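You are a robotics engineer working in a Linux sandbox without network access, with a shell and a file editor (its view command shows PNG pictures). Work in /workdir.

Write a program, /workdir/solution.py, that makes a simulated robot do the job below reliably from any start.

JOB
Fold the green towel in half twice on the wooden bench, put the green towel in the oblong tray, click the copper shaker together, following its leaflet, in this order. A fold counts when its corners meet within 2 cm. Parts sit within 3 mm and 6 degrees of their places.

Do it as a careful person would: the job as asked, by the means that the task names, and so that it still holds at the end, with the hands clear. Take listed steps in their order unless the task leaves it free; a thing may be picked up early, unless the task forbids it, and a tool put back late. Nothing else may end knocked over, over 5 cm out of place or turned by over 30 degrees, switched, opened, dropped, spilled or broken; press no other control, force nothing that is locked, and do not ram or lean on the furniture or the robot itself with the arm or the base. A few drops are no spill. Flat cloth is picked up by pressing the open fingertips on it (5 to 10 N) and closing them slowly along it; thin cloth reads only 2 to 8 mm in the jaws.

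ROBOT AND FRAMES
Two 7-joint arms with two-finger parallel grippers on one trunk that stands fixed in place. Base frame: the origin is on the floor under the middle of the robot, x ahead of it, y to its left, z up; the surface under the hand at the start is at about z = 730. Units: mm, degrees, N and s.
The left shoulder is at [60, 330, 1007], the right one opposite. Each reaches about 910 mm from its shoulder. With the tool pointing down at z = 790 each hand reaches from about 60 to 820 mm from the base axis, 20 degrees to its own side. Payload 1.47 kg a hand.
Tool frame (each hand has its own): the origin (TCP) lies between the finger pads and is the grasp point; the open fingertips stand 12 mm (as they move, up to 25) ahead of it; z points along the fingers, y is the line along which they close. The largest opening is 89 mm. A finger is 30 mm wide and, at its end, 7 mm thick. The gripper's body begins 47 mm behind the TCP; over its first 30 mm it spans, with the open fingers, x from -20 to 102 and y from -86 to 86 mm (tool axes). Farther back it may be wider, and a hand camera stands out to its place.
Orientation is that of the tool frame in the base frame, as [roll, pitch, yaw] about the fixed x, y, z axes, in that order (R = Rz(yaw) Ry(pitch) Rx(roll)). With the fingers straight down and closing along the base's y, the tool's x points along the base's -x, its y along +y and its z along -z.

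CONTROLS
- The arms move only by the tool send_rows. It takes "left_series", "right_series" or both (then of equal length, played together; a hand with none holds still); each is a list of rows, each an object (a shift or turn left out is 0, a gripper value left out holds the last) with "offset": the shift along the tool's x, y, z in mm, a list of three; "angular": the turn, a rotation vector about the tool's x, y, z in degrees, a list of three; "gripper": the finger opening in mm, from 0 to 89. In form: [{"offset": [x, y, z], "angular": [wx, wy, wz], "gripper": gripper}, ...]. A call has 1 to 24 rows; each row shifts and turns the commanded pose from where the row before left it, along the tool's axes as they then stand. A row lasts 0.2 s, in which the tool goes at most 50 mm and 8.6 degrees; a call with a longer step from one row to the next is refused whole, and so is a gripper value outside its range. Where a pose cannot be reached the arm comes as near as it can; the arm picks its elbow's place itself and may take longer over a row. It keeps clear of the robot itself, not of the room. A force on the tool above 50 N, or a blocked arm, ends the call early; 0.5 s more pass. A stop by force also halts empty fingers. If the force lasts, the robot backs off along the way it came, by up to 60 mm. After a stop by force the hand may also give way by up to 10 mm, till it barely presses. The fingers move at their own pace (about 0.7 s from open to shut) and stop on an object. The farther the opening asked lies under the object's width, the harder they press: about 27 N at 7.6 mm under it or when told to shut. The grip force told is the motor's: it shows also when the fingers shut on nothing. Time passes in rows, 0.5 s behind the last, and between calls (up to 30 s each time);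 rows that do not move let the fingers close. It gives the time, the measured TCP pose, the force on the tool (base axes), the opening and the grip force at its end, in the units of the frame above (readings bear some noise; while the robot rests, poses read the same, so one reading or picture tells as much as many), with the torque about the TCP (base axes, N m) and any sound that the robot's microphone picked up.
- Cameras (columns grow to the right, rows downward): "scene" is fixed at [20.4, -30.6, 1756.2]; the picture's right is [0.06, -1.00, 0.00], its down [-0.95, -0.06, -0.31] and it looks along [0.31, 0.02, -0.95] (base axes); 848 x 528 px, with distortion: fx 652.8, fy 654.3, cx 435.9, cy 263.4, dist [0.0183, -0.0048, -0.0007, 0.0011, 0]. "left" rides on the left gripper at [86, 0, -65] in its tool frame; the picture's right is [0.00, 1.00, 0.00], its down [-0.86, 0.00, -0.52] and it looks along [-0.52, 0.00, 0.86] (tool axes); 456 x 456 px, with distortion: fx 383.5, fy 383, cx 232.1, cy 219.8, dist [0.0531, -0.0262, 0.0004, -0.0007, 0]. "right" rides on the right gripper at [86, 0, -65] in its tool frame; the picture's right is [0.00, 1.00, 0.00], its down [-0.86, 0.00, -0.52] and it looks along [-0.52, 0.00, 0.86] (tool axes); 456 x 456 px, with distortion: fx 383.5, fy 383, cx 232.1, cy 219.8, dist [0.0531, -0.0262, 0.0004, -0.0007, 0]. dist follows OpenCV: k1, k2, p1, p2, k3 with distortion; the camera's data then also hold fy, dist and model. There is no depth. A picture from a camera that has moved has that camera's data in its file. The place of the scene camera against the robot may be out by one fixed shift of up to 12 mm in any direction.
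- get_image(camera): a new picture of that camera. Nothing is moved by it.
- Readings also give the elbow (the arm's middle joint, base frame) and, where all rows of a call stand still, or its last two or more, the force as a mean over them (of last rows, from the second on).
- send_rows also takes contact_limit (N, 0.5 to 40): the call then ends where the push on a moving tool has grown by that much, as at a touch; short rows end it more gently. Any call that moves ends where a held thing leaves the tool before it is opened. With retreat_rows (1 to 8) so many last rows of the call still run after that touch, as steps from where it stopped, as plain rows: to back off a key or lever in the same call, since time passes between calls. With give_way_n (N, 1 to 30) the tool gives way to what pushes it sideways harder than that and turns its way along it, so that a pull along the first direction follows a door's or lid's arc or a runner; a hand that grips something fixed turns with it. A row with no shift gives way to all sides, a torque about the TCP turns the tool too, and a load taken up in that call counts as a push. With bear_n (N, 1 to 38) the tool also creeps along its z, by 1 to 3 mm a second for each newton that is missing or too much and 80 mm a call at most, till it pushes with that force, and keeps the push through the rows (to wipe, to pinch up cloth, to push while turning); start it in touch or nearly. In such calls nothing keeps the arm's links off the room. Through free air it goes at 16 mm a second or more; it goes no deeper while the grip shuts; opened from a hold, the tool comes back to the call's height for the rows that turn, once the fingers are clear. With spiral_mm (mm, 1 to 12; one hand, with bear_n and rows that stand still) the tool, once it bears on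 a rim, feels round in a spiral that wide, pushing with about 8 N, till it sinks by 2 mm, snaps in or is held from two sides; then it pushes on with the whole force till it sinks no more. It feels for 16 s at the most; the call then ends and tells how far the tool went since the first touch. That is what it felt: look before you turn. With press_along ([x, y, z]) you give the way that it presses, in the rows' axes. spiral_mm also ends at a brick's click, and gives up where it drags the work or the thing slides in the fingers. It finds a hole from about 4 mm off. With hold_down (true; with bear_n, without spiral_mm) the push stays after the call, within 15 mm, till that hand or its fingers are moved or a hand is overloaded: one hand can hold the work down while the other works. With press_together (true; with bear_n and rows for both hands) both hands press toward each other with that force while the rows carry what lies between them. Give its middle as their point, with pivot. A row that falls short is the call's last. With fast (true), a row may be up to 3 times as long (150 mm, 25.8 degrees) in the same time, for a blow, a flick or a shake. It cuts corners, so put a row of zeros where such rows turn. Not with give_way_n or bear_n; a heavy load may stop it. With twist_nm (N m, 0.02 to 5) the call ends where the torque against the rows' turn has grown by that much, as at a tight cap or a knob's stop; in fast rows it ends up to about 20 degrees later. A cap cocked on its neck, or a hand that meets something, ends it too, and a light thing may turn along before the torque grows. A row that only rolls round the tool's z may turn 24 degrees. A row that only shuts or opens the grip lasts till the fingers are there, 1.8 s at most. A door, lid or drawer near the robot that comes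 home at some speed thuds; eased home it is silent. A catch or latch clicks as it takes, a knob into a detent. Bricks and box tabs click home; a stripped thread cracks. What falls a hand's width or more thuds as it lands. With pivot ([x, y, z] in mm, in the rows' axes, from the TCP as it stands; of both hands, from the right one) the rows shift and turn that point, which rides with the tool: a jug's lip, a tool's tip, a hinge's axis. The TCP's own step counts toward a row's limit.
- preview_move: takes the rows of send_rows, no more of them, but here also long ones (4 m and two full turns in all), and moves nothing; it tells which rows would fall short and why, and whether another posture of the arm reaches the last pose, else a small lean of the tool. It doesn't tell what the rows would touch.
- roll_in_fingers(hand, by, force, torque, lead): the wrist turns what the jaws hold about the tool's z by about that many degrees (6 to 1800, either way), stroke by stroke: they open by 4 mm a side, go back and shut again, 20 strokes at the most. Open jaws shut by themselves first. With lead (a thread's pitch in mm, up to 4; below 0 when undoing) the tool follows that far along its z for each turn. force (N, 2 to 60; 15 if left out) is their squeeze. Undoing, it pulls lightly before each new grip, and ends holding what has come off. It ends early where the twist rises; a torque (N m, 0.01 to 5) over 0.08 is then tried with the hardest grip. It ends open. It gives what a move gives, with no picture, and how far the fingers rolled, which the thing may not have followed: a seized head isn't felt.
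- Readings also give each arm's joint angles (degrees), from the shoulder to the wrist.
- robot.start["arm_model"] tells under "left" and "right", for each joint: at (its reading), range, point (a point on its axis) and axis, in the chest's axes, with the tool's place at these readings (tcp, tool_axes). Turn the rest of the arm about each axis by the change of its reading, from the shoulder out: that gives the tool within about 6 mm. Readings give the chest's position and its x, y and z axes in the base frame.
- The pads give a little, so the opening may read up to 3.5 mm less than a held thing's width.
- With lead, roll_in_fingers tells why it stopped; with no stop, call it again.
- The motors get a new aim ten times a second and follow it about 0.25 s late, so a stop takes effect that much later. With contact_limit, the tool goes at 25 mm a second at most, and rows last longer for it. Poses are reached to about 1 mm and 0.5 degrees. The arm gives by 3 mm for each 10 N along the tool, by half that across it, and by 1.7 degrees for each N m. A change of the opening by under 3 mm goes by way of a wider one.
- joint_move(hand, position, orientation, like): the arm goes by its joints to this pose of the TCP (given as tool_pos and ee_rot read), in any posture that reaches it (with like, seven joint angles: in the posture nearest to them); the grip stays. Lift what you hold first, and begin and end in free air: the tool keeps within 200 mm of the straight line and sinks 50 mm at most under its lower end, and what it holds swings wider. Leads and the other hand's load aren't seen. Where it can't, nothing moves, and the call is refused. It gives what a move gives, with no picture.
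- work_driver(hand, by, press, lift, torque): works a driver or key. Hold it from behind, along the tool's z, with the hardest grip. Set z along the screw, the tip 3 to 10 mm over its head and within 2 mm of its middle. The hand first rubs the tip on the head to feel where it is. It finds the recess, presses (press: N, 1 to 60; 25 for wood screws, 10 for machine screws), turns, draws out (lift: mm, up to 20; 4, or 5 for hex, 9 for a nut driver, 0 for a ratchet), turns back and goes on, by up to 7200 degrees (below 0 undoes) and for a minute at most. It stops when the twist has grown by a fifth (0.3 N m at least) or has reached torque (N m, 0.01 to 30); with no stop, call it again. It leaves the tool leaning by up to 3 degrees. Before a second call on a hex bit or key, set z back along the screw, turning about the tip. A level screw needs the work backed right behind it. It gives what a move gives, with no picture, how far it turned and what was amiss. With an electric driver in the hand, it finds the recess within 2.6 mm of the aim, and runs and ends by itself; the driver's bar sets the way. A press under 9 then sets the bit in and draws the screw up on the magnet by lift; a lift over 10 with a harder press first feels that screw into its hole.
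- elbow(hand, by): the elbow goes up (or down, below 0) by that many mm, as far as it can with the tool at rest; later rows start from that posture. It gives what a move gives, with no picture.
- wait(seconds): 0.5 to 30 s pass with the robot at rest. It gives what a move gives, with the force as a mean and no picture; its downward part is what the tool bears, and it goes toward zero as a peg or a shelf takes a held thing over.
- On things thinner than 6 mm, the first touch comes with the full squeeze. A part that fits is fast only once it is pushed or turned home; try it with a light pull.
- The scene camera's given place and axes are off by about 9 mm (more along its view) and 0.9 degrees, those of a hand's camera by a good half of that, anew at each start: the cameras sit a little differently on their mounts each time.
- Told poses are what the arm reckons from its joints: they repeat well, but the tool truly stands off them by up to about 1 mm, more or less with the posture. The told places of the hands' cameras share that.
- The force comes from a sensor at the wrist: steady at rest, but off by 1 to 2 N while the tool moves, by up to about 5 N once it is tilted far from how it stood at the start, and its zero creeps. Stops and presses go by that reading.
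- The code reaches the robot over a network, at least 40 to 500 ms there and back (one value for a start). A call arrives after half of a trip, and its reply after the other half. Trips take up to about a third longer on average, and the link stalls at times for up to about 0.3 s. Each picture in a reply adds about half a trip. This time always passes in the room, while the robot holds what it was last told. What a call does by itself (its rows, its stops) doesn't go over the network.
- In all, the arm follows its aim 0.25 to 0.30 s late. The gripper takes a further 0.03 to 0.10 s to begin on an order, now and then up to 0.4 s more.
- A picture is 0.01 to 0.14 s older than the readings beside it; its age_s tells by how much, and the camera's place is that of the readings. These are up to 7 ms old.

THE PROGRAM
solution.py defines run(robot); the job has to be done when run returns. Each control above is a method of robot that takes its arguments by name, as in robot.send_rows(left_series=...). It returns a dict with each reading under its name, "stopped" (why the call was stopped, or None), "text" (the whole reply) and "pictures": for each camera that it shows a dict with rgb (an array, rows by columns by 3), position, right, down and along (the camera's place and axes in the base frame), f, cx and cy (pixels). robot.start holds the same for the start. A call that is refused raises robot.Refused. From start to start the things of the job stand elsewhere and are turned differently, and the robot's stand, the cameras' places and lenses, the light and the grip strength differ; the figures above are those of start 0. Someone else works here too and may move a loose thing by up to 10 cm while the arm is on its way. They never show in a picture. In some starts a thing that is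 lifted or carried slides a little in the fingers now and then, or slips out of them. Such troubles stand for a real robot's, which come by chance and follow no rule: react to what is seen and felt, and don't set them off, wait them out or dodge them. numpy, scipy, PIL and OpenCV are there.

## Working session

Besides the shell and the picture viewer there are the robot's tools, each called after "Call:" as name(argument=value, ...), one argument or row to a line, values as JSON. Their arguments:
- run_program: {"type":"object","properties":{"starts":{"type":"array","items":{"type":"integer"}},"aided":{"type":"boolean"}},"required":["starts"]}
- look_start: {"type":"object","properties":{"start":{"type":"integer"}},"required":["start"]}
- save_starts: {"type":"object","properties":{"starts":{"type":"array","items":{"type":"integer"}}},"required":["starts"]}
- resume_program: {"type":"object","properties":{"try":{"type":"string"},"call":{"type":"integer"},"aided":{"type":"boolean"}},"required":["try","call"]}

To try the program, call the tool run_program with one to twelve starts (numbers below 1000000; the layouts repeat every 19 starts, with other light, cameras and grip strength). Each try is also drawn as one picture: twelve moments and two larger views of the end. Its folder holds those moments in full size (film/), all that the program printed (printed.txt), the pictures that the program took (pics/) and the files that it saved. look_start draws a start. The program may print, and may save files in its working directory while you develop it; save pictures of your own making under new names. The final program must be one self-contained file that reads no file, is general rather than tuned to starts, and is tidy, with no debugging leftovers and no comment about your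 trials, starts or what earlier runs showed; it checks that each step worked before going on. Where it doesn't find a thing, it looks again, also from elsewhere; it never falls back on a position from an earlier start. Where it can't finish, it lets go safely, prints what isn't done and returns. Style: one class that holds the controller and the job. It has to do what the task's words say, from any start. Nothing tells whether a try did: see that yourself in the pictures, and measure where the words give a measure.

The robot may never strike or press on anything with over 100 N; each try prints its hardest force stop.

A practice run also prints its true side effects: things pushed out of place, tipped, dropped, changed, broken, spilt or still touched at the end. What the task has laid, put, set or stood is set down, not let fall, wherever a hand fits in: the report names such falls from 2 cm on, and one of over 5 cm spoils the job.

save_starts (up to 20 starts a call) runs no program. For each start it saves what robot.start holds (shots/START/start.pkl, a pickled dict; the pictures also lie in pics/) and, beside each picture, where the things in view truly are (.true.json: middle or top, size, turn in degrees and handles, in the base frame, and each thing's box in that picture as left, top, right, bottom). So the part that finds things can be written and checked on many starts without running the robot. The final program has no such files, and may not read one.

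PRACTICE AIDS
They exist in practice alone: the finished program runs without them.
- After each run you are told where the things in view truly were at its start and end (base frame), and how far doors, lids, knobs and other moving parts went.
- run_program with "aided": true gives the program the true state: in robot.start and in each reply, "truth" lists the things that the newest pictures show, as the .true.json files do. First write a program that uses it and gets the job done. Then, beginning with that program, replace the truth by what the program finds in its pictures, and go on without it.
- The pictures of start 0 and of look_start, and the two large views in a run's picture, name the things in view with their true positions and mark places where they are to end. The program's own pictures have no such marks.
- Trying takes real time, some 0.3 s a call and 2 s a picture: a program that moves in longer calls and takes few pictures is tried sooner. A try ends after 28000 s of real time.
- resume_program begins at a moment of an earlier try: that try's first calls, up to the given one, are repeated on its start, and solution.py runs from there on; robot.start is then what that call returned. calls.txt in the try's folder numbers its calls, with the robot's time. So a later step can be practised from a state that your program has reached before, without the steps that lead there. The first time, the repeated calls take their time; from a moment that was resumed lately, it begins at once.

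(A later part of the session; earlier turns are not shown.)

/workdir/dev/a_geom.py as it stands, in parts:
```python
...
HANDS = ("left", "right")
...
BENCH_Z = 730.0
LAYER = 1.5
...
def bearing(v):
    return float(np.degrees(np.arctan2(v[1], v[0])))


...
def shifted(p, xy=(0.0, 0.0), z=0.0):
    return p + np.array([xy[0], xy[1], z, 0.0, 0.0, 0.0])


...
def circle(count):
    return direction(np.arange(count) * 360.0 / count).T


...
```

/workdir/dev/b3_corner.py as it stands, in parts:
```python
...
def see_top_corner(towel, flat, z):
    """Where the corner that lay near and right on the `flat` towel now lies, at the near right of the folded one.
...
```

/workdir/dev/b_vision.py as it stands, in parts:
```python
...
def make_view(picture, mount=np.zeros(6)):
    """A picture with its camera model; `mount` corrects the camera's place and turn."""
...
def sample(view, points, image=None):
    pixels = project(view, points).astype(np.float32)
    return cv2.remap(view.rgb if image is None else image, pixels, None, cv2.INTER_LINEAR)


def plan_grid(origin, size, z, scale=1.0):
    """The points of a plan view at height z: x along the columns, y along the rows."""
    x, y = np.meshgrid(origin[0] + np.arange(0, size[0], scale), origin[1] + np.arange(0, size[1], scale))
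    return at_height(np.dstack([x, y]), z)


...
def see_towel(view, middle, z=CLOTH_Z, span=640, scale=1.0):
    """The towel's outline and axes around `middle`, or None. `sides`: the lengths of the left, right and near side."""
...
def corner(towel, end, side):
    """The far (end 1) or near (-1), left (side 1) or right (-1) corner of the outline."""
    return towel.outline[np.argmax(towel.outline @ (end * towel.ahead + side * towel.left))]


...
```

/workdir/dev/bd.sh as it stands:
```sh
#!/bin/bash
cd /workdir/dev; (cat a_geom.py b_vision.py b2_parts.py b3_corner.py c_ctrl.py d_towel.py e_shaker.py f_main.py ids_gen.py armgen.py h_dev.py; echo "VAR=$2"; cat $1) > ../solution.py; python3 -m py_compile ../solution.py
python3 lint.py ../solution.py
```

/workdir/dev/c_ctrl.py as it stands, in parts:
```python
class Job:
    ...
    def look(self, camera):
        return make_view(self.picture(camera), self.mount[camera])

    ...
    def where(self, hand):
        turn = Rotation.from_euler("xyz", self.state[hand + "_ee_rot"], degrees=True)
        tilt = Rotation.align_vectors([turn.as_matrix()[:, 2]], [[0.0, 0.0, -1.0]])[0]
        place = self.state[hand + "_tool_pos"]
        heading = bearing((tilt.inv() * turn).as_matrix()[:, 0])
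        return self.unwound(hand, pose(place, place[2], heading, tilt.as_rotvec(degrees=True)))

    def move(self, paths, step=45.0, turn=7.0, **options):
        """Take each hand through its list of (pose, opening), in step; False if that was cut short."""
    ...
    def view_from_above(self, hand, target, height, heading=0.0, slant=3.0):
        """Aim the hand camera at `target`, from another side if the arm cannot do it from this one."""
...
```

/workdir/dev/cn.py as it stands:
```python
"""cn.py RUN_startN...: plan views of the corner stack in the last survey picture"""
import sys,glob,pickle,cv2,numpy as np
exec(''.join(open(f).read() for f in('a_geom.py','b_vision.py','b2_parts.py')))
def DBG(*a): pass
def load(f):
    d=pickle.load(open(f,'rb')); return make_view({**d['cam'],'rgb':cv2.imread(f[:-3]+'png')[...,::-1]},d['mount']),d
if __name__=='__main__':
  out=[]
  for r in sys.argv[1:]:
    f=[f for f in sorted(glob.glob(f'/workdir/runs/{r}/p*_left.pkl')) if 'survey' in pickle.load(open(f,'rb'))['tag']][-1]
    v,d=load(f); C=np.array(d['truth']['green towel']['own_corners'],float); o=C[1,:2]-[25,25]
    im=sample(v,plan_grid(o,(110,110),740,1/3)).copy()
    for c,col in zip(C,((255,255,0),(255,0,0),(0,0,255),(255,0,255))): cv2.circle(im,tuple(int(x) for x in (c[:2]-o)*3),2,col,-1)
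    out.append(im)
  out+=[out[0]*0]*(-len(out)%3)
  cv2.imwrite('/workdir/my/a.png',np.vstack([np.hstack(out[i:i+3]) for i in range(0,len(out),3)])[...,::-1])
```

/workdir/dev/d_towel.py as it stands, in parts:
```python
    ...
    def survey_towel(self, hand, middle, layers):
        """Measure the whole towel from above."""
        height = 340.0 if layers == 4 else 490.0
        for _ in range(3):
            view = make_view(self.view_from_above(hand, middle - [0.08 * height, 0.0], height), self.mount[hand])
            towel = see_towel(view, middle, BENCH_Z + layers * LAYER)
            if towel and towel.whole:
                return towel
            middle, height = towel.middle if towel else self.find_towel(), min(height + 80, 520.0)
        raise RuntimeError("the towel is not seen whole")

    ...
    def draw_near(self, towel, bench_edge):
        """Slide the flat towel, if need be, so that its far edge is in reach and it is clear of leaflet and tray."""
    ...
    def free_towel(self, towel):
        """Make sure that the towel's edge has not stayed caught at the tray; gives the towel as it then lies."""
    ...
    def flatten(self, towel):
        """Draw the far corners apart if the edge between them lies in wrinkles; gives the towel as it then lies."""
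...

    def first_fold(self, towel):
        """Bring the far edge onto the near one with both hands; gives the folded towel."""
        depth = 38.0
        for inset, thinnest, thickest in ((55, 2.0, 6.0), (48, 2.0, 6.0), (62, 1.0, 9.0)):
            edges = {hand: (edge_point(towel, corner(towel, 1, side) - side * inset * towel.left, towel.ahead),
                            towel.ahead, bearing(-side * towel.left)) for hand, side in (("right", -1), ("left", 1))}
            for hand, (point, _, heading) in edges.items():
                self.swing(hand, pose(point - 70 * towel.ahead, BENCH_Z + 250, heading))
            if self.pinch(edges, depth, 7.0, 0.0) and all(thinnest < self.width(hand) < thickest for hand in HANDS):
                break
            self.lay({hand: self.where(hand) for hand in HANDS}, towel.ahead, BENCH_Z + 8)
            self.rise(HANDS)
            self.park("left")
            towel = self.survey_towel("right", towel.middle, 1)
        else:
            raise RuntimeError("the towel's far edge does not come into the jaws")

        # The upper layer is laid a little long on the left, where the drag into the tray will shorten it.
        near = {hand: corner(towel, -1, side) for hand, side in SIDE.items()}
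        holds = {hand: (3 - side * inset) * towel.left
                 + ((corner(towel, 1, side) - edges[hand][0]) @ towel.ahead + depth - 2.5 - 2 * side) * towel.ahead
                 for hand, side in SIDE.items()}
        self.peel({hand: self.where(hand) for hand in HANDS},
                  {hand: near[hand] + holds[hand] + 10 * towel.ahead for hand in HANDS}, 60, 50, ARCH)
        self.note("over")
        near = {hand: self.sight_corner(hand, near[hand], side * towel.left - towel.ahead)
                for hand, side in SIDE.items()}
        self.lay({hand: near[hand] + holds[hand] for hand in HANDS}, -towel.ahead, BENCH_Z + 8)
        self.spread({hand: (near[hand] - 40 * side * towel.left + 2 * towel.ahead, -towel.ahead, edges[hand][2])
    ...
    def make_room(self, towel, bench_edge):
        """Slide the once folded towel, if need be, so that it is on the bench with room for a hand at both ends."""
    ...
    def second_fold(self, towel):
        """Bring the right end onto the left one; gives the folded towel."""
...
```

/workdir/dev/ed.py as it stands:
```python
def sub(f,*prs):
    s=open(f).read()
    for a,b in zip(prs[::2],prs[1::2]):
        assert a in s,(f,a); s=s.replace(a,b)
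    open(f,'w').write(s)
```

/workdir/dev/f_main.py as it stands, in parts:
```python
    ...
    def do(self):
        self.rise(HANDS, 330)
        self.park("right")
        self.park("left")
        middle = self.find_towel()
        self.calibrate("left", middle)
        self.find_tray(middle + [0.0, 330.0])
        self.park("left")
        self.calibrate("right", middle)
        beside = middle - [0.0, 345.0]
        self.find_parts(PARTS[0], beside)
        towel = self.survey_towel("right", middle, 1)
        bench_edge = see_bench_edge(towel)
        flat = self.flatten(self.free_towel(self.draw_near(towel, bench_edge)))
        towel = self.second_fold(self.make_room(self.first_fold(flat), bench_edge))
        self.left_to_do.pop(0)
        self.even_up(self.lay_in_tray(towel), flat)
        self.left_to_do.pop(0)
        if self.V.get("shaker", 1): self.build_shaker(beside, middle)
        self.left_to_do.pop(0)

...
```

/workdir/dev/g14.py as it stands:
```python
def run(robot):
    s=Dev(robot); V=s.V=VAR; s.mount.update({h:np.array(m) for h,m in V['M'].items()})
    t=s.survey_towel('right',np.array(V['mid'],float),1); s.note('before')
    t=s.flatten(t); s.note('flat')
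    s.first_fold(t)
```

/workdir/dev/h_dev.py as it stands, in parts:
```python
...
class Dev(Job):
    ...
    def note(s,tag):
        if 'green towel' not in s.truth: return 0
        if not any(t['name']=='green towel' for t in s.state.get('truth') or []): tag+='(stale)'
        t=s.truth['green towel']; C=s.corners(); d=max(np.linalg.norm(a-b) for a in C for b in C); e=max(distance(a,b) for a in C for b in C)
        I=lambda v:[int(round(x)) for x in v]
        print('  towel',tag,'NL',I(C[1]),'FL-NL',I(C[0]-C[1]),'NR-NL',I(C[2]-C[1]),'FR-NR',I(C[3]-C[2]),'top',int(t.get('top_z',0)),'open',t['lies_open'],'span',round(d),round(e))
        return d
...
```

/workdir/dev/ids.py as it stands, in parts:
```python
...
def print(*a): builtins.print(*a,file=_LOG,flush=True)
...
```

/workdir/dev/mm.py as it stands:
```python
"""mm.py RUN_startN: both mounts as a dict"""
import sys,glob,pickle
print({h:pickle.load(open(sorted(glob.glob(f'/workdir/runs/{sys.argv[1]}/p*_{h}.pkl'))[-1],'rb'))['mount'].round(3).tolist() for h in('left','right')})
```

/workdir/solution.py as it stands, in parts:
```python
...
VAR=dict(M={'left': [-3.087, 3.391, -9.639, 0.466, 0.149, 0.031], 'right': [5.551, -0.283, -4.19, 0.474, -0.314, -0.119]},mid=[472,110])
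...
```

View /workdir/my/a.png

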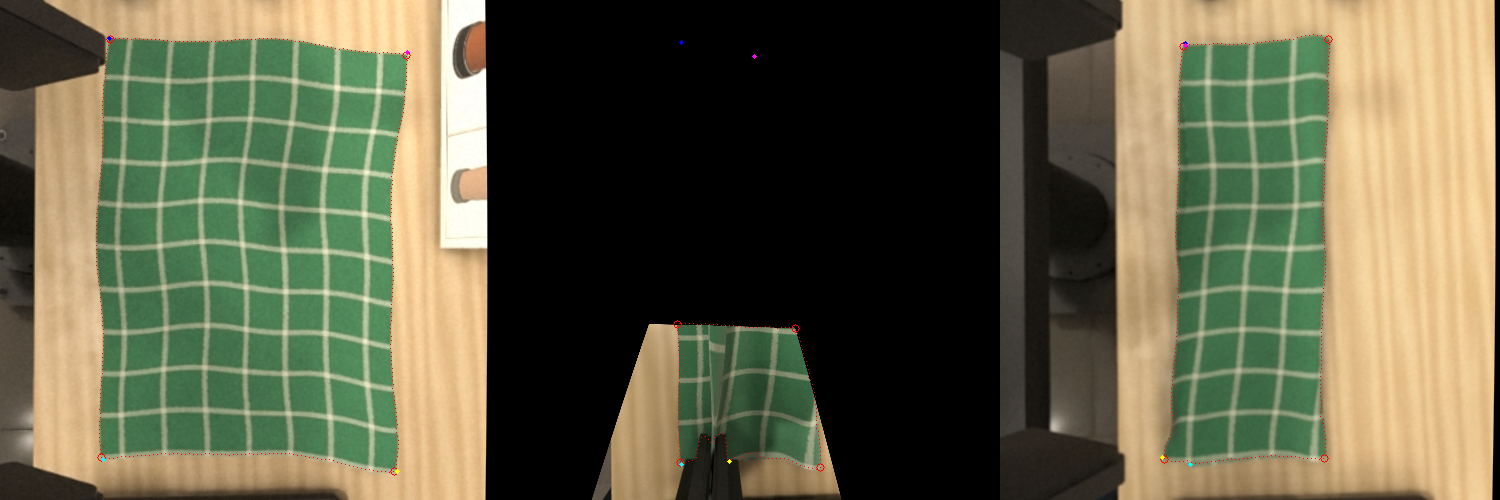

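```bash
cd /workdir/dev; sed -n '60,100p' ../runs/058_start29/calls.txt | cut -c1-90 | sed -n '20,28p'; cat > g15.py <<'E'
def run(robot):
    s=Dev(robot); V=s.V=VAR; s.mount.update({h:np.array(m) for h,m in V['M'].items()})
    s.note('down'); down={h:s.where(h) for h in HANDS}; s.look('left')
    for opening,up in V['S']:
        s.move({h:[(shifted(p,(-opening/2,0),up),opening)]*2 for h,p in down.items()},step=15); s.look('left'); s.note(f"o{opening} u{up} {s.state['left_force']}")
E
./bd.sh g15.py "dict(M=$(python3 mm.py 057_start29),S=((11, 0), (22, 0), (33, 0), (44, 0), (44, 15), (44,30), (44, 60)))"
```

```text
79 166.9 s send_rows
80 170.1 s send_rows
81 174.2 s send_rows
82 174.4 s get_image
83 174.9 s get_image
84 176.9 s send_rows
85 179.8 s send_rows
86 181.8 s send_rows
87 184.5 s send_rows
```

Call:
resume_program(
  try="058_start29",
  call=84,
  aided=true,
)

```text
start 29: the program ran to its end; ended at 190 s after 15 calls; force stops 0; side effects: none; picture: runs/059_start29/film.png
truly, at the start (base frame, mm): green towel middle [451.0, 96.0, 731.0], its own corners [[603.0, 313.0, 731.0], [307.0, 310.0, 734.0], [302.0, -111.0, 731.0], [602.0, -110.0, 732.0]], 100% lying open; wooden bench top [549.0, -201.0, 730.0], turned 90.0 degrees; tray top [432.0, 408.0, 734.0], turned -91.0 degrees; shaker boot middle [479.0, -192.0, 739.0], turned -111.0 degrees; shaker tin middle [436.0, -315.0, 774.0], turned -77.0 degrees; strainer middle [346.0, -190.0, 737.0], turned 67.0 degrees; shaker dome middle [568.0, -259.0, 751.0], turned -180.0 degrees; shaker cap middle [281.0, -282.0, 739.0], turned -101.0 degrees; blue box inner wall middle [428.0, -401.0, 731.0], turned to 0.0 degrees (shut 90.0, open 0.0); blue box wall top middle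 [428.0, -428.0, 731.0], turned to -0.0 degrees (shut 90.0, open 0.0); blue box left front ear middle [544.0, -454.0, 731.0], turned to -0.0 degrees (shut 90.0, open 0.0); blue box front wall middle [428.0, -455.0, 731.0], turned to -0.0 degrees (shut 90.0, open 0.0); brandy middle [612.0, -380.0, 739.0], turned -90.0 degrees; curacao middle [612.0, -485.0, 739.0], turned -90.0 degrees; blue box right front ear middle [313.0, -454.0, 731.0], turned to -0.0 degrees (shut 90.0, open 0.0); blue box left side middle [544.0, -566.0, 731.0], turned to 0.0 degrees (shut 90.0, open 0.0)
truly, at the end (base frame, mm): green towel middle [385.0, 92.0, 733.0], its own corners [[293.0, 298.0, 735.0], [321.0, 305.0, 731.0], [325.0, -117.0, 731.0], [326.0, -114.0, 738.0]], 52% lying open; wooden bench top [549.0, -201.0, 730.0], turned 90.0 degrees; shaker boot middle [479.0, -192.0, 739.0], turned -111.0 degrees; shaker tin middle [436.0, -315.0, 774.0], turned -77.0 degrees; strainer middle [346.0, -190.0, 737.0], turned 67.0 degrees; shaker dome middle [568.0, -259.0, 751.0], turned -180.0 degrees; shaker cap middle [281.0, -282.0, 739.0], turned -101.0 degrees; oblong tray middle [432.0, 436.0, 740.0], turned -92.0 degrees; blue box inner wall middle [428.0, -401.0, 731.0], turned to 0.0 degrees (shut 90.0, open 0.0); ring handle middle [405.0, 630.0, 760.0], turned 90.0 degrees; blue box wall top middle [428.0, -428.0, 731.0], turned to -0.0 degrees (shut 90.0, open 0.0); shaker leaflet middle [752.0, -120.0, 863.0], turned -90.0 degrees; green shot cup middle [490.0, 630.0, 758.0], turned 90.0 degrees; blue box front wall middle [428.0, -455.0, 731.0], turned to -0.0 degrees (shut 90.0, open 0.0); brandy middle [612.0, -380.0, 739.0], turned -90.0 degrees
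truly, parts that move: blue box inner wall turns from 90 (shut) to 0 (open) degrees: 0 at the start, 0 to 0 on the way, 0 at the end; blue box wall top turns from 90 (shut) to 0 (open) degrees: -0 at the start, -0 to -0 on the way, -0 at the end; blue box left front ear turns from 90 (shut) to 0 (open) degrees: -0 at the start, -0 to -0 on the way, -0 at the end; blue box front wall turns from 90 (shut) to 0 (open) degrees: -0 at the start, -0 to -0 on the way, -0 at the end; blue box right front ear turns from 90 (shut) to 0 (open) degrees: -0 at the start, -0 to -0 on the way, -0 at the end; blue box left side turns from 90 (shut) to 0 (open) degrees: 0 at the start, 0 to 0 on the way, 0 at the end
```

```bash
cd /workdir/dev; grep "  towel" ../runs/059_start29/log.txt | cut -c1-160; python3 - <<'E'
import cv2,glob,numpy as np
ims=[cv2.resize(cv2.imread(f),(380,380)) for f in sorted(glob.glob('/workdir/runs/059_start29/p0*_left.png'))][:8]
cv2.imwrite('/workdir/my/a.png',np.vstack([np.hstack(ims[:4]),np.hstack(ims[4:])]))
E
```

```text
  towel down NL [321, 305, 731] FL-NL [48, -2, 12] NR-NL [4, -422, 0] FR-NR [54, 11, 16] top 752 open 0.5 span 422 422
  towel o11 u0 [-0.2, 0.5, 0.4] NL [320, 305, 731] FL-NL [47, -5, 5] NR-NL [5, -422, 0] FR-NR [41, 10, 26] top 757 open 0.5 span 422 422
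  towel o22 u0 [0.2, 0.6, 0.7] NL [321, 305, 731] FL-NL [48, -13, 6] NR-NL [4, -422, 0] FR-NR [2, 3, 10] top 754 open 0.5 span 422 422
  towel o33 u0 [-0.2, 0.5, 0.5] NL [321, 305, 731] FL-NL [23, -11, 36] NR-NL [4, -422, 0] FR-NR [1, 3, 7] top 767 open 0.5 span 422 422
  towel o44 u0 [-0.3, 0.4, 0.3] NL [321, 305, 731] FL-NL [-23, -8, 16] NR-NL [4, -422, 0] FR-NR [1, 3, 7] top 748 open 0.51 span 422 422
  towel o44 u15 [-0.2, 0.5, 0.3] NL [321, 305, 731] FL-NL [-28, -7, 4] NR-NL [4, -422, 0] FR-NR [1, 3, 7] top 746 open 0.52 span 422 422
  towel o44 u30 [0.0, 0.3, 0.3] NL [321, 305, 731] FL-NL [-28, -7, 4] NR-NL [4, -422, 0] FR-NR [1, 3, 7] top 746 open 0.52 span 422 422
  towel o44 u60 [-0.3, 0.3, 0.3] NL [321, 305, 731] FL-NL [-28, -7, 4] NR-NL [4, -422, 0] FR-NR [1, 3, 7] top 746 open 0.52 span 422 422
```

View /workdir/my/a.png

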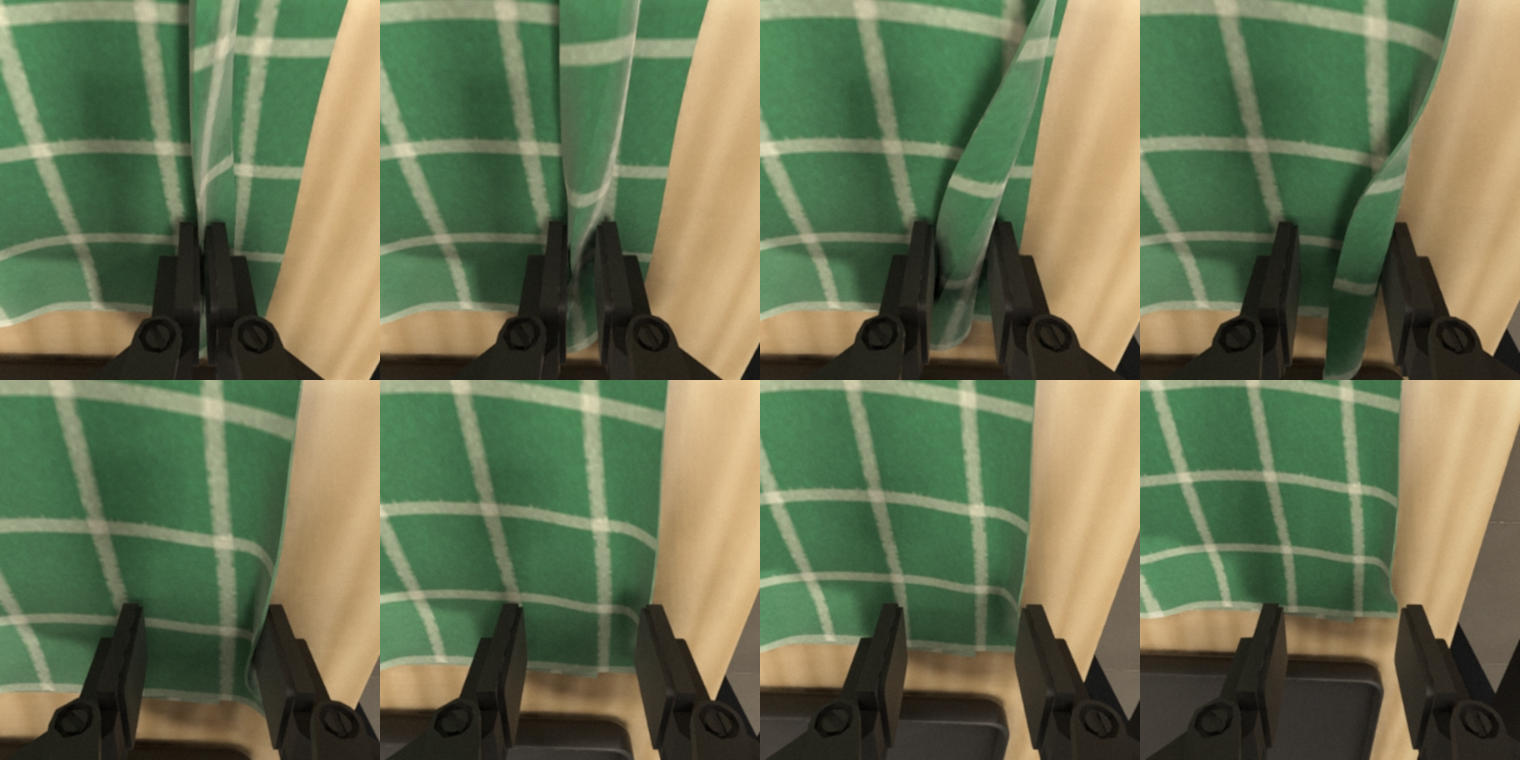

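```bash
cd /workdir/dev; cat > f3s.py <<'E'
import re,sys,glob,numpy as np
rows=[]
for d in sorted(glob.glob('/workdir/runs/0[2-9]*_*')):
    try: L=open(d+'/log.txt').read().split('\n')
    except: continue
    ws=[];f1=None
    for l in L:
        if '[pinch<second_fold]' in l: ws.append(float(re.search(r' w([\d.]+)',l)[1]))
        if l.startswith('  towel FOLD2'):
            if ws and (len(ws)>1 or ws[-1]>9.0): print(d[14:],ws,l[14:].split('FL-NL')[1])
            break
E
python3 f3s.py
```

```text
028_start13 [10.8]  [6, 5, 1] NR-NL [2, -4, 6] FR-NR [4, 2, -3] top 765 open 0.27 span 11 10
028_start17 [10.6, 10.3, 4.2]  [3, 5, 2] NR-NL [-3, -8, 8] FR-NR [-6, 7, -8] top 754 open 0.28 span 16 14
028_start18 [0.0, 10.8]  [2, 5, 2] NR-NL [-9, -9, 10] FR-NR [35, -9, -7] top 752 open 0.28 span 37 36
029_start1 [10.9, 4.0, 5.1]  [-11, 0, 1] NR-NL [-22, -12, 9] FR-NR [-4, 13, -10] top 748 open 0.29 span 27 26
029_start11 [9.9, 6.7]  [-26, 1, 0] NR-NL [-9, -3, 12] FR-NR [-28, 2, -11] top 757 open 0.28 span 37 37
029_start17 [9.5, 11.8, 5.7, 4.2]  [-26, -9, 2] NR-NL [-15, -101, 3] FR-NR [16, 60, 21] top 755 open 0.28 span 102 102
031_start7 [11.2, 10.0, 4.8]  [-8, 0, 1] NR-NL [-12, -15, 8] FR-NR [-1, 13, -7] top 748 open 0.28 span 21 19
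035_start16 [10.9, 3.5]  [-4, 3, 2] NR-NL [-14, -17, 7] FR-NR [0, 11, -4] top 758 open 0.28 span 23 22
052_start21 [6.0, 3.1]  [-6, 1, 1] NR-NL [-4, 7, 7] FR-NR [-4, 9, -6] top 750 open 0.28 span 18 18
052_start24 [8.0, 8.0]  [-3, 1, 2] NR-NL [-11, -4, 8] FR-NR [4, 14, -5] top 751 open 0.29 span 15 15
052_start28 [4.5, 4.8]  [-24, -16, 7] NR-NL [-7, -2, 11] FR-NR [28, 22, -3] top 762 open 0.29 span 58 58
057_start30 [10.0, 4.8]  [1, 3, 2] NR-NL [-1, 2, 7] FR-NR [1, 9, -3] top 764 open 0.27 span 12 11
057_start35 [10.9, 10.9, 10.9]  [-5, 4, 2] NR-NL [1, 2, 9] FR-NR [-6, 8, -4] top 750 open 0.27 span 12 11
```

```bash
cd /workdir/dev; cat > t15.py <<'E'
"""t15.py RUN_startN:pic...: plan views 280 mm wide with true corners (FL yellow, NL cyan, NR blue, FR magenta)"""
import sys
exec(open('cn.py').read().split("if __name__")[0])
out=[]
for a in sys.argv[1:]:
    r,n=a.split(':'); f=glob.glob(f'/workdir/runs/{r}/p{int(n):03d}_*.pkl')[0]
    v,d=load(f); t=d['truth']['green towel']; C=np.array(t['own_corners'],float); m=np.array(t['centre'][:2])
    if t['lies_open']>.4: m=m-[0,110]
    o=m-140; k=1.5
    im=sample(v,plan_grid(o,(280,280),738,1/k)).copy()
    for c,col in zip(C,((255,255,0),(0,255,255),(0,0,255),(255,0,255))): cv2.circle(im,tuple(int(x) for x in (c[:2]-o)*k),2,col,-1)
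    out.append(im)
out+=[out[0]*0]*(-len(out)%3)
cv2.imwrite('/workdir/my/a.png',np.vstack([np.hstack(out[i:i+3]) for i in range(0,len(out),3)])[...,::-1])
E
python3 t15.py 057_start30:16 057_start30:19 057_start30:21 057_start30:22 057_start30:24 057_start30:25
```

```text
(no output)
```

View /workdir/my/a.png

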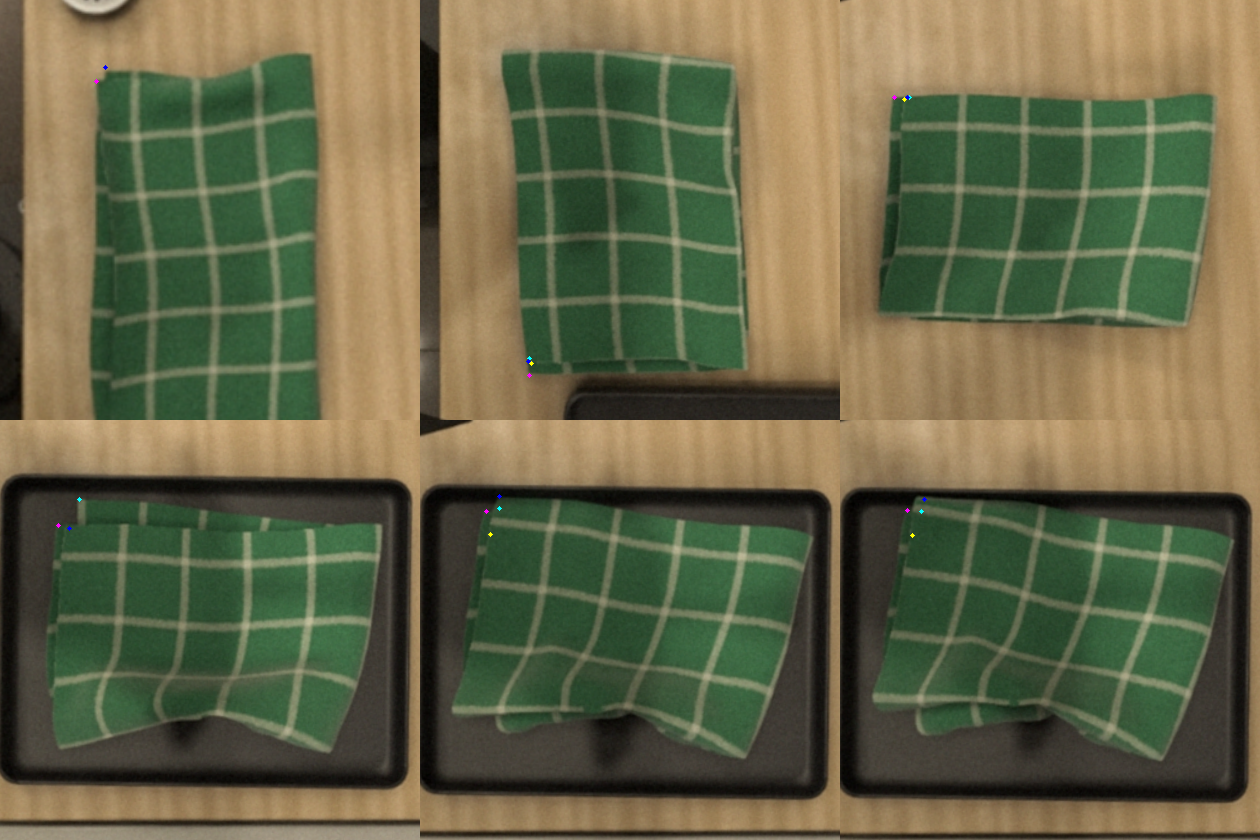

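```bash
cd /workdir/dev; cat t10.py; grep "PIC" ../runs/057_start30/log.txt | sed -n 10,16p; cat > /tmp/q.py <<'E'
exec(open('cn.py').read().split("if __name__")[0]); exec(open('b3_corner.py').read())
R='/workdir/runs/057_start30/'
v,d=load(R+'p012_right.pkl'); t=d['truth']['green towel']; flat=see_towel(v,np.array(t['centre'][:2])); print(corner(flat,-1,-1),t['own_corners'][2])
o=np.array(t['own_corners'][2][:2])-30; im=sample(v,plan_grid(o,(130,130),732,1/3)).copy()
for p in flat.outline: cv2.circle(im,tuple(int(x) for x in (p-o)*3),0,(255,0,0),-1)
out=[im]
for n in(22,24,25):
    v,d=load(R+f'p0{n}_left.pkl'); t=d['truth']['green towel']; tw=see_towel(v,np.array(t['centre'][:2]),736); top=see_top_corner(tw,flat,741.5)
    print(corner(tw,-1,-1),top,t['own_corners'],bearing(tw.ahead))
    o=np.array(t['own_corners'][1][:2])-30; im=sample(v,plan_grid(o,(130,130),738,1/3)).copy()
    for p in tw.outline: cv2.circle(im,tuple(int(x) for x in (p-o)*3),0,(255,0,0),-1)
    cv2.circle(im,tuple(int(x) for x in (top-o)*3),3,(0,0,255),-1); out.append(im)
cv2.imwrite('/workdir/my/a.png',np.hstack(out)[...,::-1])
E
ls ../runs/057_start30/p01[0-3]*.pkl; sed -i 's/p012_right/'$(grep "PIC.*right.*survey_towel" ../runs/057_start30/log.txt | tail -1 | awk '{print $3}')'/' /tmp/q.py; python3 /tmp/q.py
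```

```text
from cn import *
import cn
L=[]
def DBG(*a): L.append(a)
exec(open('b3_corner.py').read())
def pk(r,cam): return [(f,pickle.load(open(f,'rb'))) for f in sorted(glob.glob(f'{r}/p*_{cam}.pkl'))]
for r in [d for a in sys.argv[1:] for d in sorted(glob.glob(f'/workdir/runs/{a}*'))]:
    if ' TRAY' not in open(r+'/log.txt').read(): continue
    v,d=load([f for f,d in pk(r,'right') if 'survey' in d['tag'] and d['truth']['green towel']['lies_open']>0.9][-1]); flat=see_towel(v,d['truth']['green towel']['centre'][:2])
    v,d=load([f for f,d in pk(r,'left') if 'survey' in d['tag']][-1]); T=d['truth']['green towel']; C=np.array(T['own_corners']); t=see_towel(v,T['centre'][:2],740)
    p=see_top_corner(t,flat,741); tip=corner(t,-1,-1); I=lambda a:str(np.round(a).astype(int).tolist()).replace(' ','')
    print(r[14:].replace('start',''),'span',int(max(np.linalg.norm(a-b) for a in C for b in C)),'err',I(p-C[2,:2]),'short',I(-shortfall(t,p)),'true',I((C[2]-C.min(0))[:2]),end=' | ')
#23 PIC p010_right view_from_above<find_parts
#25 PIC p011_right view_from_above<find_parts
#27 PIC p012_right view_from_above<survey_towel
#34 PIC p013_left sight_corner<first_fold
#35 PIC p014_right sight_corner<first_fold
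#47 PIC p015_left view_from_above<survey_towel
#57 PIC p016_left view_from_above<survey_towel
../runs/057_start30/p010_right.pkl
../runs/057_start30/p011_right.pkl
../runs/057_start30/p012_right.pkl
../runs/057_start30/p013_left.pkl
[ 321. -124.] [304.0, -126.0, 731.0]
[385. 330.] [374.3324525  363.51422728] [[377.0, 348.0, 737.0], [384.0, 329.0, 735.0], [377.0, 348.0, 741.0], [370.0, 346.0, 738.0]] 8.829744667909067
[381. 319.] [380.0385558  334.00252062] [[378.0, 345.0, 736.0], [384.0, 328.0, 735.0], [384.0, 320.0, 735.0], [375.0, 330.0, 735.0]] 13.480889814932791
[378. 319.] [384.14433688 324.21987781] [[379.0, 344.0, 737.0], [385.0, 328.0, 735.0], [387.0, 320.0, 736.0], [376.0, 327.0, 736.0]] 14.604447446790124
```

View /workdir/my/a.png

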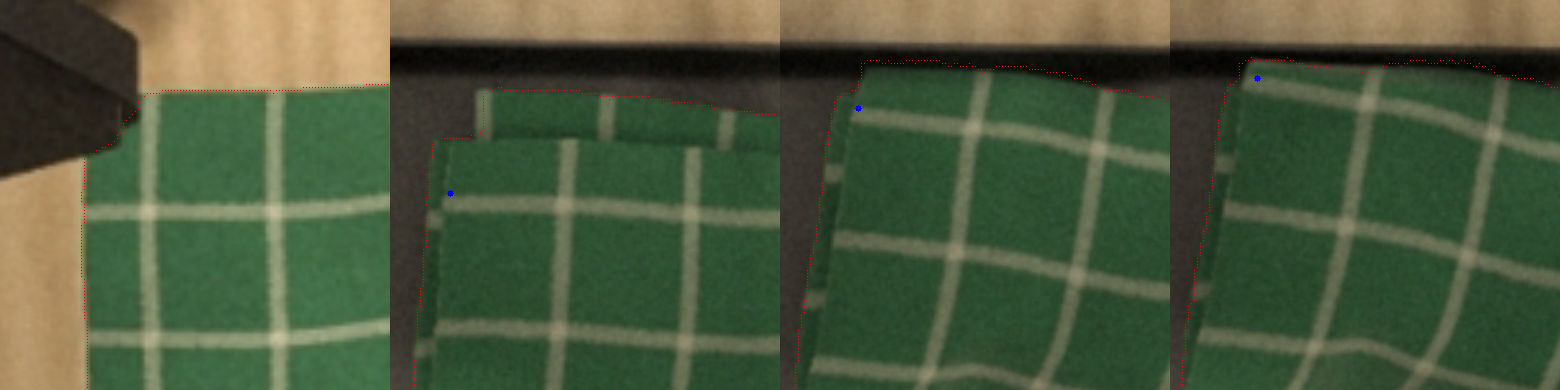

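```bash
cd /workdir/dev; python3 - <<'E'
from ed import sub
sub('d_towel.py',
'''        """Measure the whole towel from above."""
        height = 340.0 if layers == 4 else 490.0
        for _ in range(3):
            view = make_view(self.view_from_above(hand, middle - [0.08 * height, 0.0], height), self.mount[hand])
            towel = see_towel(view, middle, BENCH_Z + layers * LAYER)
            if towel and towel.whole:
                return towel
''','''        """Measure the whole towel from above, aiming so far short of it that the fingers hide no corner."""
        height, short = {1: (490.0, 83.0), 2: (490.0, 40.0), 4: (340.0, 27.0)}[layers]
        for _ in range(4):
            view = make_view(self.view_from_above(hand, middle - [short, 0.0], height), self.mount[hand])
            towel = see_towel(view, middle, BENCH_Z + layers * LAYER)
            if towel and towel.whole and towel.middle[0] > middle[0] - 15 * layers:
                return towel
''',
'for inset, thinnest, thickest in ((55, 2.0, 6.0),','for inset, thinnest, thickest in self.V.get("T1", ()) + ((55, 2.0, 6.0),',
'+ depth - 2.5 - 2 * side) * towel.ahead','+ depth - 2.5 - 2 * side + self.V.get("SH", 0) * (side > 0)) * towel.ahead')
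E
./bd.sh g14.py "dict(M=$(python3 mm.py 057_start29),mid=[472,100],T1=((28,2,6),))"
```

```text
(no output)
```

Call:
resume_program(
  try="058_start29",
  call=75,
  aided=true,
)

```text
start 29: the program ran to its end; ended at 204 s after 22 calls; force stops 0; side effects: none; picture: runs/060_start29/film.png
truly, at the start (base frame, mm): green towel middle [451.0, 96.0, 731.0], its own corners [[603.0, 313.0, 731.0], [307.0, 310.0, 734.0], [302.0, -111.0, 731.0], [602.0, -110.0, 732.0]], 100% lying open; wooden bench top [549.0, -201.0, 730.0], turned 90.0 degrees; tray top [432.0, 408.0, 734.0], turned -91.0 degrees; shaker boot middle [479.0, -192.0, 739.0], turned -111.0 degrees; shaker tin middle [436.0, -315.0, 774.0], turned -77.0 degrees; strainer middle [346.0, -190.0, 737.0], turned 67.0 degrees; shaker dome middle [568.0, -259.0, 751.0], turned -180.0 degrees; shaker cap middle [281.0, -282.0, 739.0], turned -101.0 degrees; blue box inner wall middle [428.0, -401.0, 731.0], turned to 0.0 degrees (shut 90.0, open 0.0); blue box wall top middle [428.0, -428.0, 731.0], turned to -0.0 degrees (shut 90.0, open 0.0); blue box left front ear middle [544.0, -454.0, 731.0], turned to -0.0 degrees (shut 90.0, open 0.0); blue box front wall middle [428.0, -455.0, 731.0], turned to -0.0 degrees (shut 90.0, open 0.0); brandy middle [612.0, -380.0, 739.0], turned -90.0 degrees; curacao middle [612.0, -485.0, 739.0], turned -90.0 degrees; blue box right front ear middle [313.0, -454.0, 731.0], turned to -0.0 degrees (shut 90.0, open 0.0); blue box left side middle [544.0, -566.0, 731.0], turned to 0.0 degrees (shut 90.0, open 0.0)
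truly, at the end (base frame, mm): green towel middle [378.0, 90.0, 733.0], its own corners [[299.0, 301.0, 745.0], [308.0, 301.0, 731.0], [310.0, -117.0, 731.0], [315.0, -114.0, 742.0]], 51% lying open; wooden bench top [549.0, -201.0, 730.0], turned 90.0 degrees; shaker boot middle [479.0, -192.0, 739.0], turned -111.0 degrees; shaker tin middle [436.0, -315.0, 774.0], turned -77.0 degrees; strainer middle [346.0, -190.0, 737.0], turned 67.0 degrees; shaker dome middle [568.0, -259.0, 751.0], turned -180.0 degrees; shaker cap middle [281.0, -282.0, 739.0], turned -101.0 degrees; blue box right front ear middle [313.0, -454.0, 731.0], turned to -0.0 degrees (shut 90.0, open 0.0); blue box right side middle [313.0, -566.0, 731.0], turned to 0.0 degrees (shut 90.0, open 0.0); blue box front wall middle [428.0, -455.0, 731.0], turned to -0.0 degrees (shut 90.0, open 0.0); blue box wall top middle [428.0, -428.0, 731.0], turned to -0.0 degrees (shut 90.0, open 0.0); blue box inner wall middle [428.0, -401.0, 731.0], turned to 0.0 degrees (shut 90.0, open 0.0); blue box middle [428.0, -566.0, 731.0], turned -180.0 degrees; blue box right back ear middle [313.0, -676.0, 731.0], turned to 0.0 degrees (shut 90.0, open 0.0); blue box back wall middle [428.0, -677.0, 731.0], turned to -0.0 degrees (shut 90.0, open 0.0); blue box left front ear middle [544.0, -454.0, 731.0], turned to -0.0 degrees (shut 90.0, open 0.0)
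truly, parts that move: blue box inner wall turns from 90 (shut) to 0 (open) degrees: 0 at the start, 0 to 0 on the way, 0 at the end; blue box wall top turns from 90 (shut) to 0 (open) degrees: -0 at the start, -0 to -0 on the way, -0 at the end; blue box left front ear turns from 90 (shut) to 0 (open) degrees: -0 at the start, -0 to -0 on the way, -0 at the end; blue box front wall turns from 90 (shut) to 0 (open) degrees: -0 at the start, -0 to -0 on the way, -0 at the end; blue box right front ear turns from 90 (shut) to 0 (open) degrees: -0 at the start, -0 to -0 on the way, -0 at the end; blue box left side turns from 90 (shut) to 0 (open) degrees: 0 at the start, 0 to 0 on the way, 0 at the end; blue box right side turns from 90 (shut) to 0 (open) degrees: 0 at the start, 0 to 0 on the way, 0 at the end; blue box right back ear turns from 90 (shut) to 0 (open) degrees: 0 at the start, 0 to 0 on the way, 0 at the end
```

```bash
cd /workdir/dev; grep "  towel" ../runs/060_start29/log.txt | cut -c1-160; ./bd.sh g14.py "dict(M=$(python3 mm.py 057_start29),mid=[472,100],SH=14)"
```

```text
  towel before NL [319, 304, 731] FL-NL [294, 12, 0] NR-NL [6, -421, 0] FR-NR [298, 14, 1] top 733 open 1.0 span 520 520
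  towel flat NL [319, 304, 731] FL-NL [294, 12, 0] NR-NL [6, -421, 0] FR-NR [298, 14, 1] top 733 open 1.0 span 520 520
  towel pinched w[2.9, 3.6] NL [321, 304, 731] FL-NL [265, 6, 7] NR-NL [6, -423, 0] FR-NR [270, 20, 3] top 747 open 0.95 span 501 501
  towel over NL [313, 304, 731] FL-NL [49, -4, 52] NR-NL [0, -422, 0] FR-NR [64, 7, 46] top 790 open 0.51 span 424 422
  towel down NL [306, 300, 731] FL-NL [45, 4, 13] NR-NL [8, -418, 0] FR-NR [41, 6, 6] top 752 open 0.51 span 424 424
  towel opened NL [306, 299, 731] FL-NL [-10, 0, 14] NR-NL [8, -417, 0] FR-NR [11, 3, 16] top 748 open 0.51 span 418 417
  towel FOLD1 NL [308, 301, 731] FL-NL [-9, 0, 14] NR-NL [2, -418, 0] FR-NR [5, 3, 11] top 747 open 0.51 span 418 418
```

Call:
resume_program(
  try="058_start29",
  call=75,
  aided=true,
)

```text
start 29: the program ran to its end; ended at 201 s after 21 calls; force stops 0; side effects: none; picture: runs/061_start29/film.png
truly, at the start (base frame, mm): green towel middle [451.0, 96.0, 731.0], its own corners [[603.0, 313.0, 731.0], [307.0, 310.0, 734.0], [302.0, -111.0, 731.0], [602.0, -110.0, 732.0]], 100% lying open; wooden bench top [549.0, -201.0, 730.0], turned 90.0 degrees; tray top [432.0, 408.0, 734.0], turned -91.0 degrees; shaker boot middle [479.0, -192.0, 739.0], turned -111.0 degrees; shaker tin middle [436.0, -315.0, 774.0], turned -77.0 degrees; strainer middle [346.0, -190.0, 737.0], turned 67.0 degrees; shaker dome middle [568.0, -259.0, 751.0], turned -180.0 degrees; shaker cap middle [281.0, -282.0, 739.0], turned -101.0 degrees; blue box inner wall middle [428.0, -401.0, 731.0], turned to 0.0 degrees (shut 90.0, open 0.0); blue box wall top middle [428.0, -428.0, 731.0], turned to -0.0 degrees (shut 90.0, open 0.0); blue box left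 front ear middle [544.0, -454.0, 731.0], turned to -0.0 degrees (shut 90.0, open 0.0); blue box front wall middle [428.0, -455.0, 731.0], turned to -0.0 degrees (shut 90.0, open 0.0); brandy middle [612.0, -380.0, 739.0], turned -90.0 degrees; curacao middle [612.0, -485.0, 739.0], turned -90.0 degrees; blue box right front ear middle [313.0, -454.0, 731.0], turned to -0.0 degrees (shut 90.0, open 0.0); blue box left side middle [544.0, -566.0, 731.0], turned to 0.0 degrees (shut 90.0, open 0.0)
truly, at the end (base frame, mm): green towel middle [374.0, 94.0, 733.0], its own corners [[259.0, 283.0, 736.0], [289.0, 299.0, 731.0], [326.0, -116.0, 731.0], [328.0, -113.0, 736.0]], 51% lying open; wooden bench top [549.0, -201.0, 730.0], turned 90.0 degrees; shaker boot middle [479.0, -192.0, 739.0], turned -111.0 degrees; shaker tin middle [436.0, -315.0, 774.0], turned -77.0 degrees; strainer middle [346.0, -190.0, 737.0], turned 67.0 degrees; shaker dome middle [568.0, -259.0, 751.0], turned -180.0 degrees; shaker cap middle [281.0, -282.0, 739.0], turned -101.0 degrees; blue box right front ear middle [313.0, -454.0, 731.0], turned to -0.0 degrees (shut 90.0, open 0.0); blue box right side middle [313.0, -566.0, 731.0], turned to 0.0 degrees (shut 90.0, open 0.0); blue box front wall middle [428.0, -455.0, 731.0], turned to -0.0 degrees (shut 90.0, open 0.0); blue box wall top middle [428.0, -428.0, 731.0], turned to -0.0 degrees (shut 90.0, open 0.0); blue box inner wall middle [428.0, -401.0, 731.0], turned to 0.0 degrees (shut 90.0, open 0.0); blue box middle [428.0, -566.0, 731.0], turned -180.0 degrees; blue box right back ear middle [313.0, -676.0, 731.0], turned to 0.0 degrees (shut 90.0, open 0.0); blue box back wall middle [428.0, -677.0, 731.0], turned to -0.0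 degrees (shut 90.0, open 0.0); blue box left front ear middle [544.0, -454.0, 731.0], turned to -0.0 degrees (shut 90.0, open 0.0)
truly, parts that move: blue box inner wall turns from 90 (shut) to 0 (open) degrees: 0 at the start, 0 to 0 on the way, 0 at the end; blue box wall top turns from 90 (shut) to 0 (open) degrees: -0 at the start, -0 to -0 on the way, -0 at the end; blue box left front ear turns from 90 (shut) to 0 (open) degrees: -0 at the start, -0 to -0 on the way, -0 at the end; blue box front wall turns from 90 (shut) to 0 (open) degrees: -0 at the start, -0 to -0 on the way, -0 at the end; blue box right front ear turns from 90 (shut) to 0 (open) degrees: -0 at the start, -0 to -0 on the way, -0 at the end; blue box left side turns from 90 (shut) to 0 (open) degrees: 0 at the start, 0 to 0 on the way, 0 at the end; blue box right side turns from 90 (shut) to 0 (open) degrees: 0 at the start, 0 to 0 on the way, 0 at the end; blue box right back ear turns from 90 (shut) to 0 (open) degrees: 0 at the start, 0 to 0 on the way, 0 at the end
```

```bash
cd /workdir/dev; grep "  towel" ../runs/061_start29/log.txt | cut -c1-160
```

```text
  towel before NL [319, 304, 731] FL-NL [294, 12, 0] NR-NL [6, -421, 0] FR-NR [298, 14, 1] top 733 open 1.0 span 520 520
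  towel flat NL [319, 304, 731] FL-NL [294, 12, 0] NR-NL [6, -421, 0] FR-NR [298, 14, 1] top 733 open 1.0 span 520 520
  towel pinched w[2.9, 2.9] NL [322, 304, 731] FL-NL [271, 4, 14] NR-NL [7, -422, 0] FR-NR [282, 29, 10] top 746 open 0.93 span 501 501
  towel over NL [320, 306, 731] FL-NL [67, -7, 54] NR-NL [-2, -423, 0] FR-NR [76, 15, 53] top 790 open 0.51 span 425 423
  towel down NL [308, 298, 731] FL-NL [71, 9, 11] NR-NL [11, -414, 0] FR-NR [57, 13, 13] top 751 open 0.5 span 427 427
  towel opened NL [281, 291, 731] FL-NL [81, 5, 4] NR-NL [42, -406, 0] FR-NR [2, 4, 8] top 754 open 0.49 span 413 413
  towel FOLD1 NL [289, 299, 731] FL-NL [-30, -16, 5] NR-NL [37, -415, 0] FR-NR [2, 3, 5] top 748 open 0.51 span 417 417
```

```bash
cd /workdir/dev; ls ../runs | tail -3; grep -n "T1\|SH\|inset" d_towel.py
```

```text
059_start29
060_start29
061_start29
149:        spots = [caught - inset * tray.left for inset in range(60, 380, 10)]
200:        for inset, thinnest, thickest in self.V.get("T1", ()) + ((55, 2.0, 6.0), (48, 2.0, 6.0), (62, 1.0, 9.0)):
201:            edges = {hand: (edge_point(towel, corner(towel, 1, side) - side * inset * towel.left, towel.ahead),
216:        holds = {hand: (3 - side * inset) * towel.left
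217:                 + ((corner(towel, 1, side) - edges[hand][0]) @ towel.ahead + depth - 2.5 - 2 * side + self.V.get("SH", 0) * (side > 0)) * towel.ahead
```

```bash
cd /workdir/dev; python3 - <<'E'
from ed import sub
sub('d_towel.py',
'''    def first_fold(self, towel):
        """Bring the far edge onto the near one with both hands; gives the folded towel."""
''','''    def first_fold(self, towel, creased):
        """Bring the far edge onto the near one with both hands; gives the folded towel.

        A creased towel is held closer to its corners, which would else follow the crease.
        """
''',
'''        depth = 38.0
        for inset, thinnest, thickest in self.V.get("T1", ()) + ((55, 2.0, 6.0), (48, 2.0, 6.0), (62, 1.0, 9.0)):''',
'''        depth, usual = 38.0, 28 if creased else 55
        for inset, thinnest, thickest in ((usual, 2.0, 6.0), (usual - 7, 2.0, 6.0), (usual + 7, 1.0, 9.0)):''',
' + self.V.get("SH", 0) * (side > 0)','')
sub('f_main.py','''        flat = self.flatten(self.free_towel(self.draw_near(towel, bench_edge)))
        towel = self.second_fold(self.make_room(self.first_fold(flat), bench_edge))
''','''        towel = self.draw_near(towel, bench_edge)
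        freed = self.free_towel(towel)
        flat = self.flatten(freed)
        strip = self.first_fold(flat, creased=freed is not towel)
        towel = self.second_fold(self.make_room(strip, bench_edge))
''')
E
cat > /tmp/q.py <<'E'
import re,glob,numpy as np
o=[];o2=[]
for d in sorted(glob.glob('/workdir/runs/0[3-9]*_*')):
    try: L=open(d+'/log.txt').read().split('\n')
    except: continue
    last=None
    for l in L:
        if l.startswith('  towel FOLD'): last=l
        if 'dbg sides' in l and last:
            n=np.array([float(x) for x in re.findall(r'[\d.]+',l)]); v=[np.array(eval(x)) for x in re.findall(r'(?:NL|NR) (\[[^\]]*\])',last)]
            if len(n)!=6: continue
            if 'FOLD1' in last:
                e=n[3:]-n[:3]*[.5,.5,1]; o+=[(round(e[0]),int(v[1][0])),(round(e[1]),int(v[3][0]))]
            else: o2.append((tuple((n[3:]-n[:3]).round().astype(int).tolist()),int(last.split()[-2])))
            last=None
print(sorted(o)[:12],sorted(o)[-14:]); print(sorted(o2,key=lambda x:-max(map(abs,x[0])))[:14])
E
python3 /tmp/q.py
```

```text
[(-26, 20), (-12, -9), (-7, -9), (-7, -6), (-6, -4), (-5, -4), (-5, -2), (-5, -1), (-4, -10), (-4, -8), (-4, -6), (-4, -5)] [(2, -17), (2, -9), (2, -2), (3, -4), (3, -3), (4, -2), (6, 22), (7, -6), (11, -24), (13, -32), (13, -30), (13, -28), (22, -46), (27, -7)]
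[((-17, 4, 5), 46), ((1, 12, -1), 12), ((11, 8, -4), 23), ((-3, 10, 0), 11), ((1, 10, -2), 12), ((-10, 7, 0), 27), ((0, 10, 4), 12), ((-1, 9, -3), 11), ((-3, 9, 4), 9), ((-3, 9, 4), 13), ((8, 4, 9), 58), ((-2, 9, 2), 14), ((-1, 9, 1), 12), ((-4, 9, 0), 7)]
```

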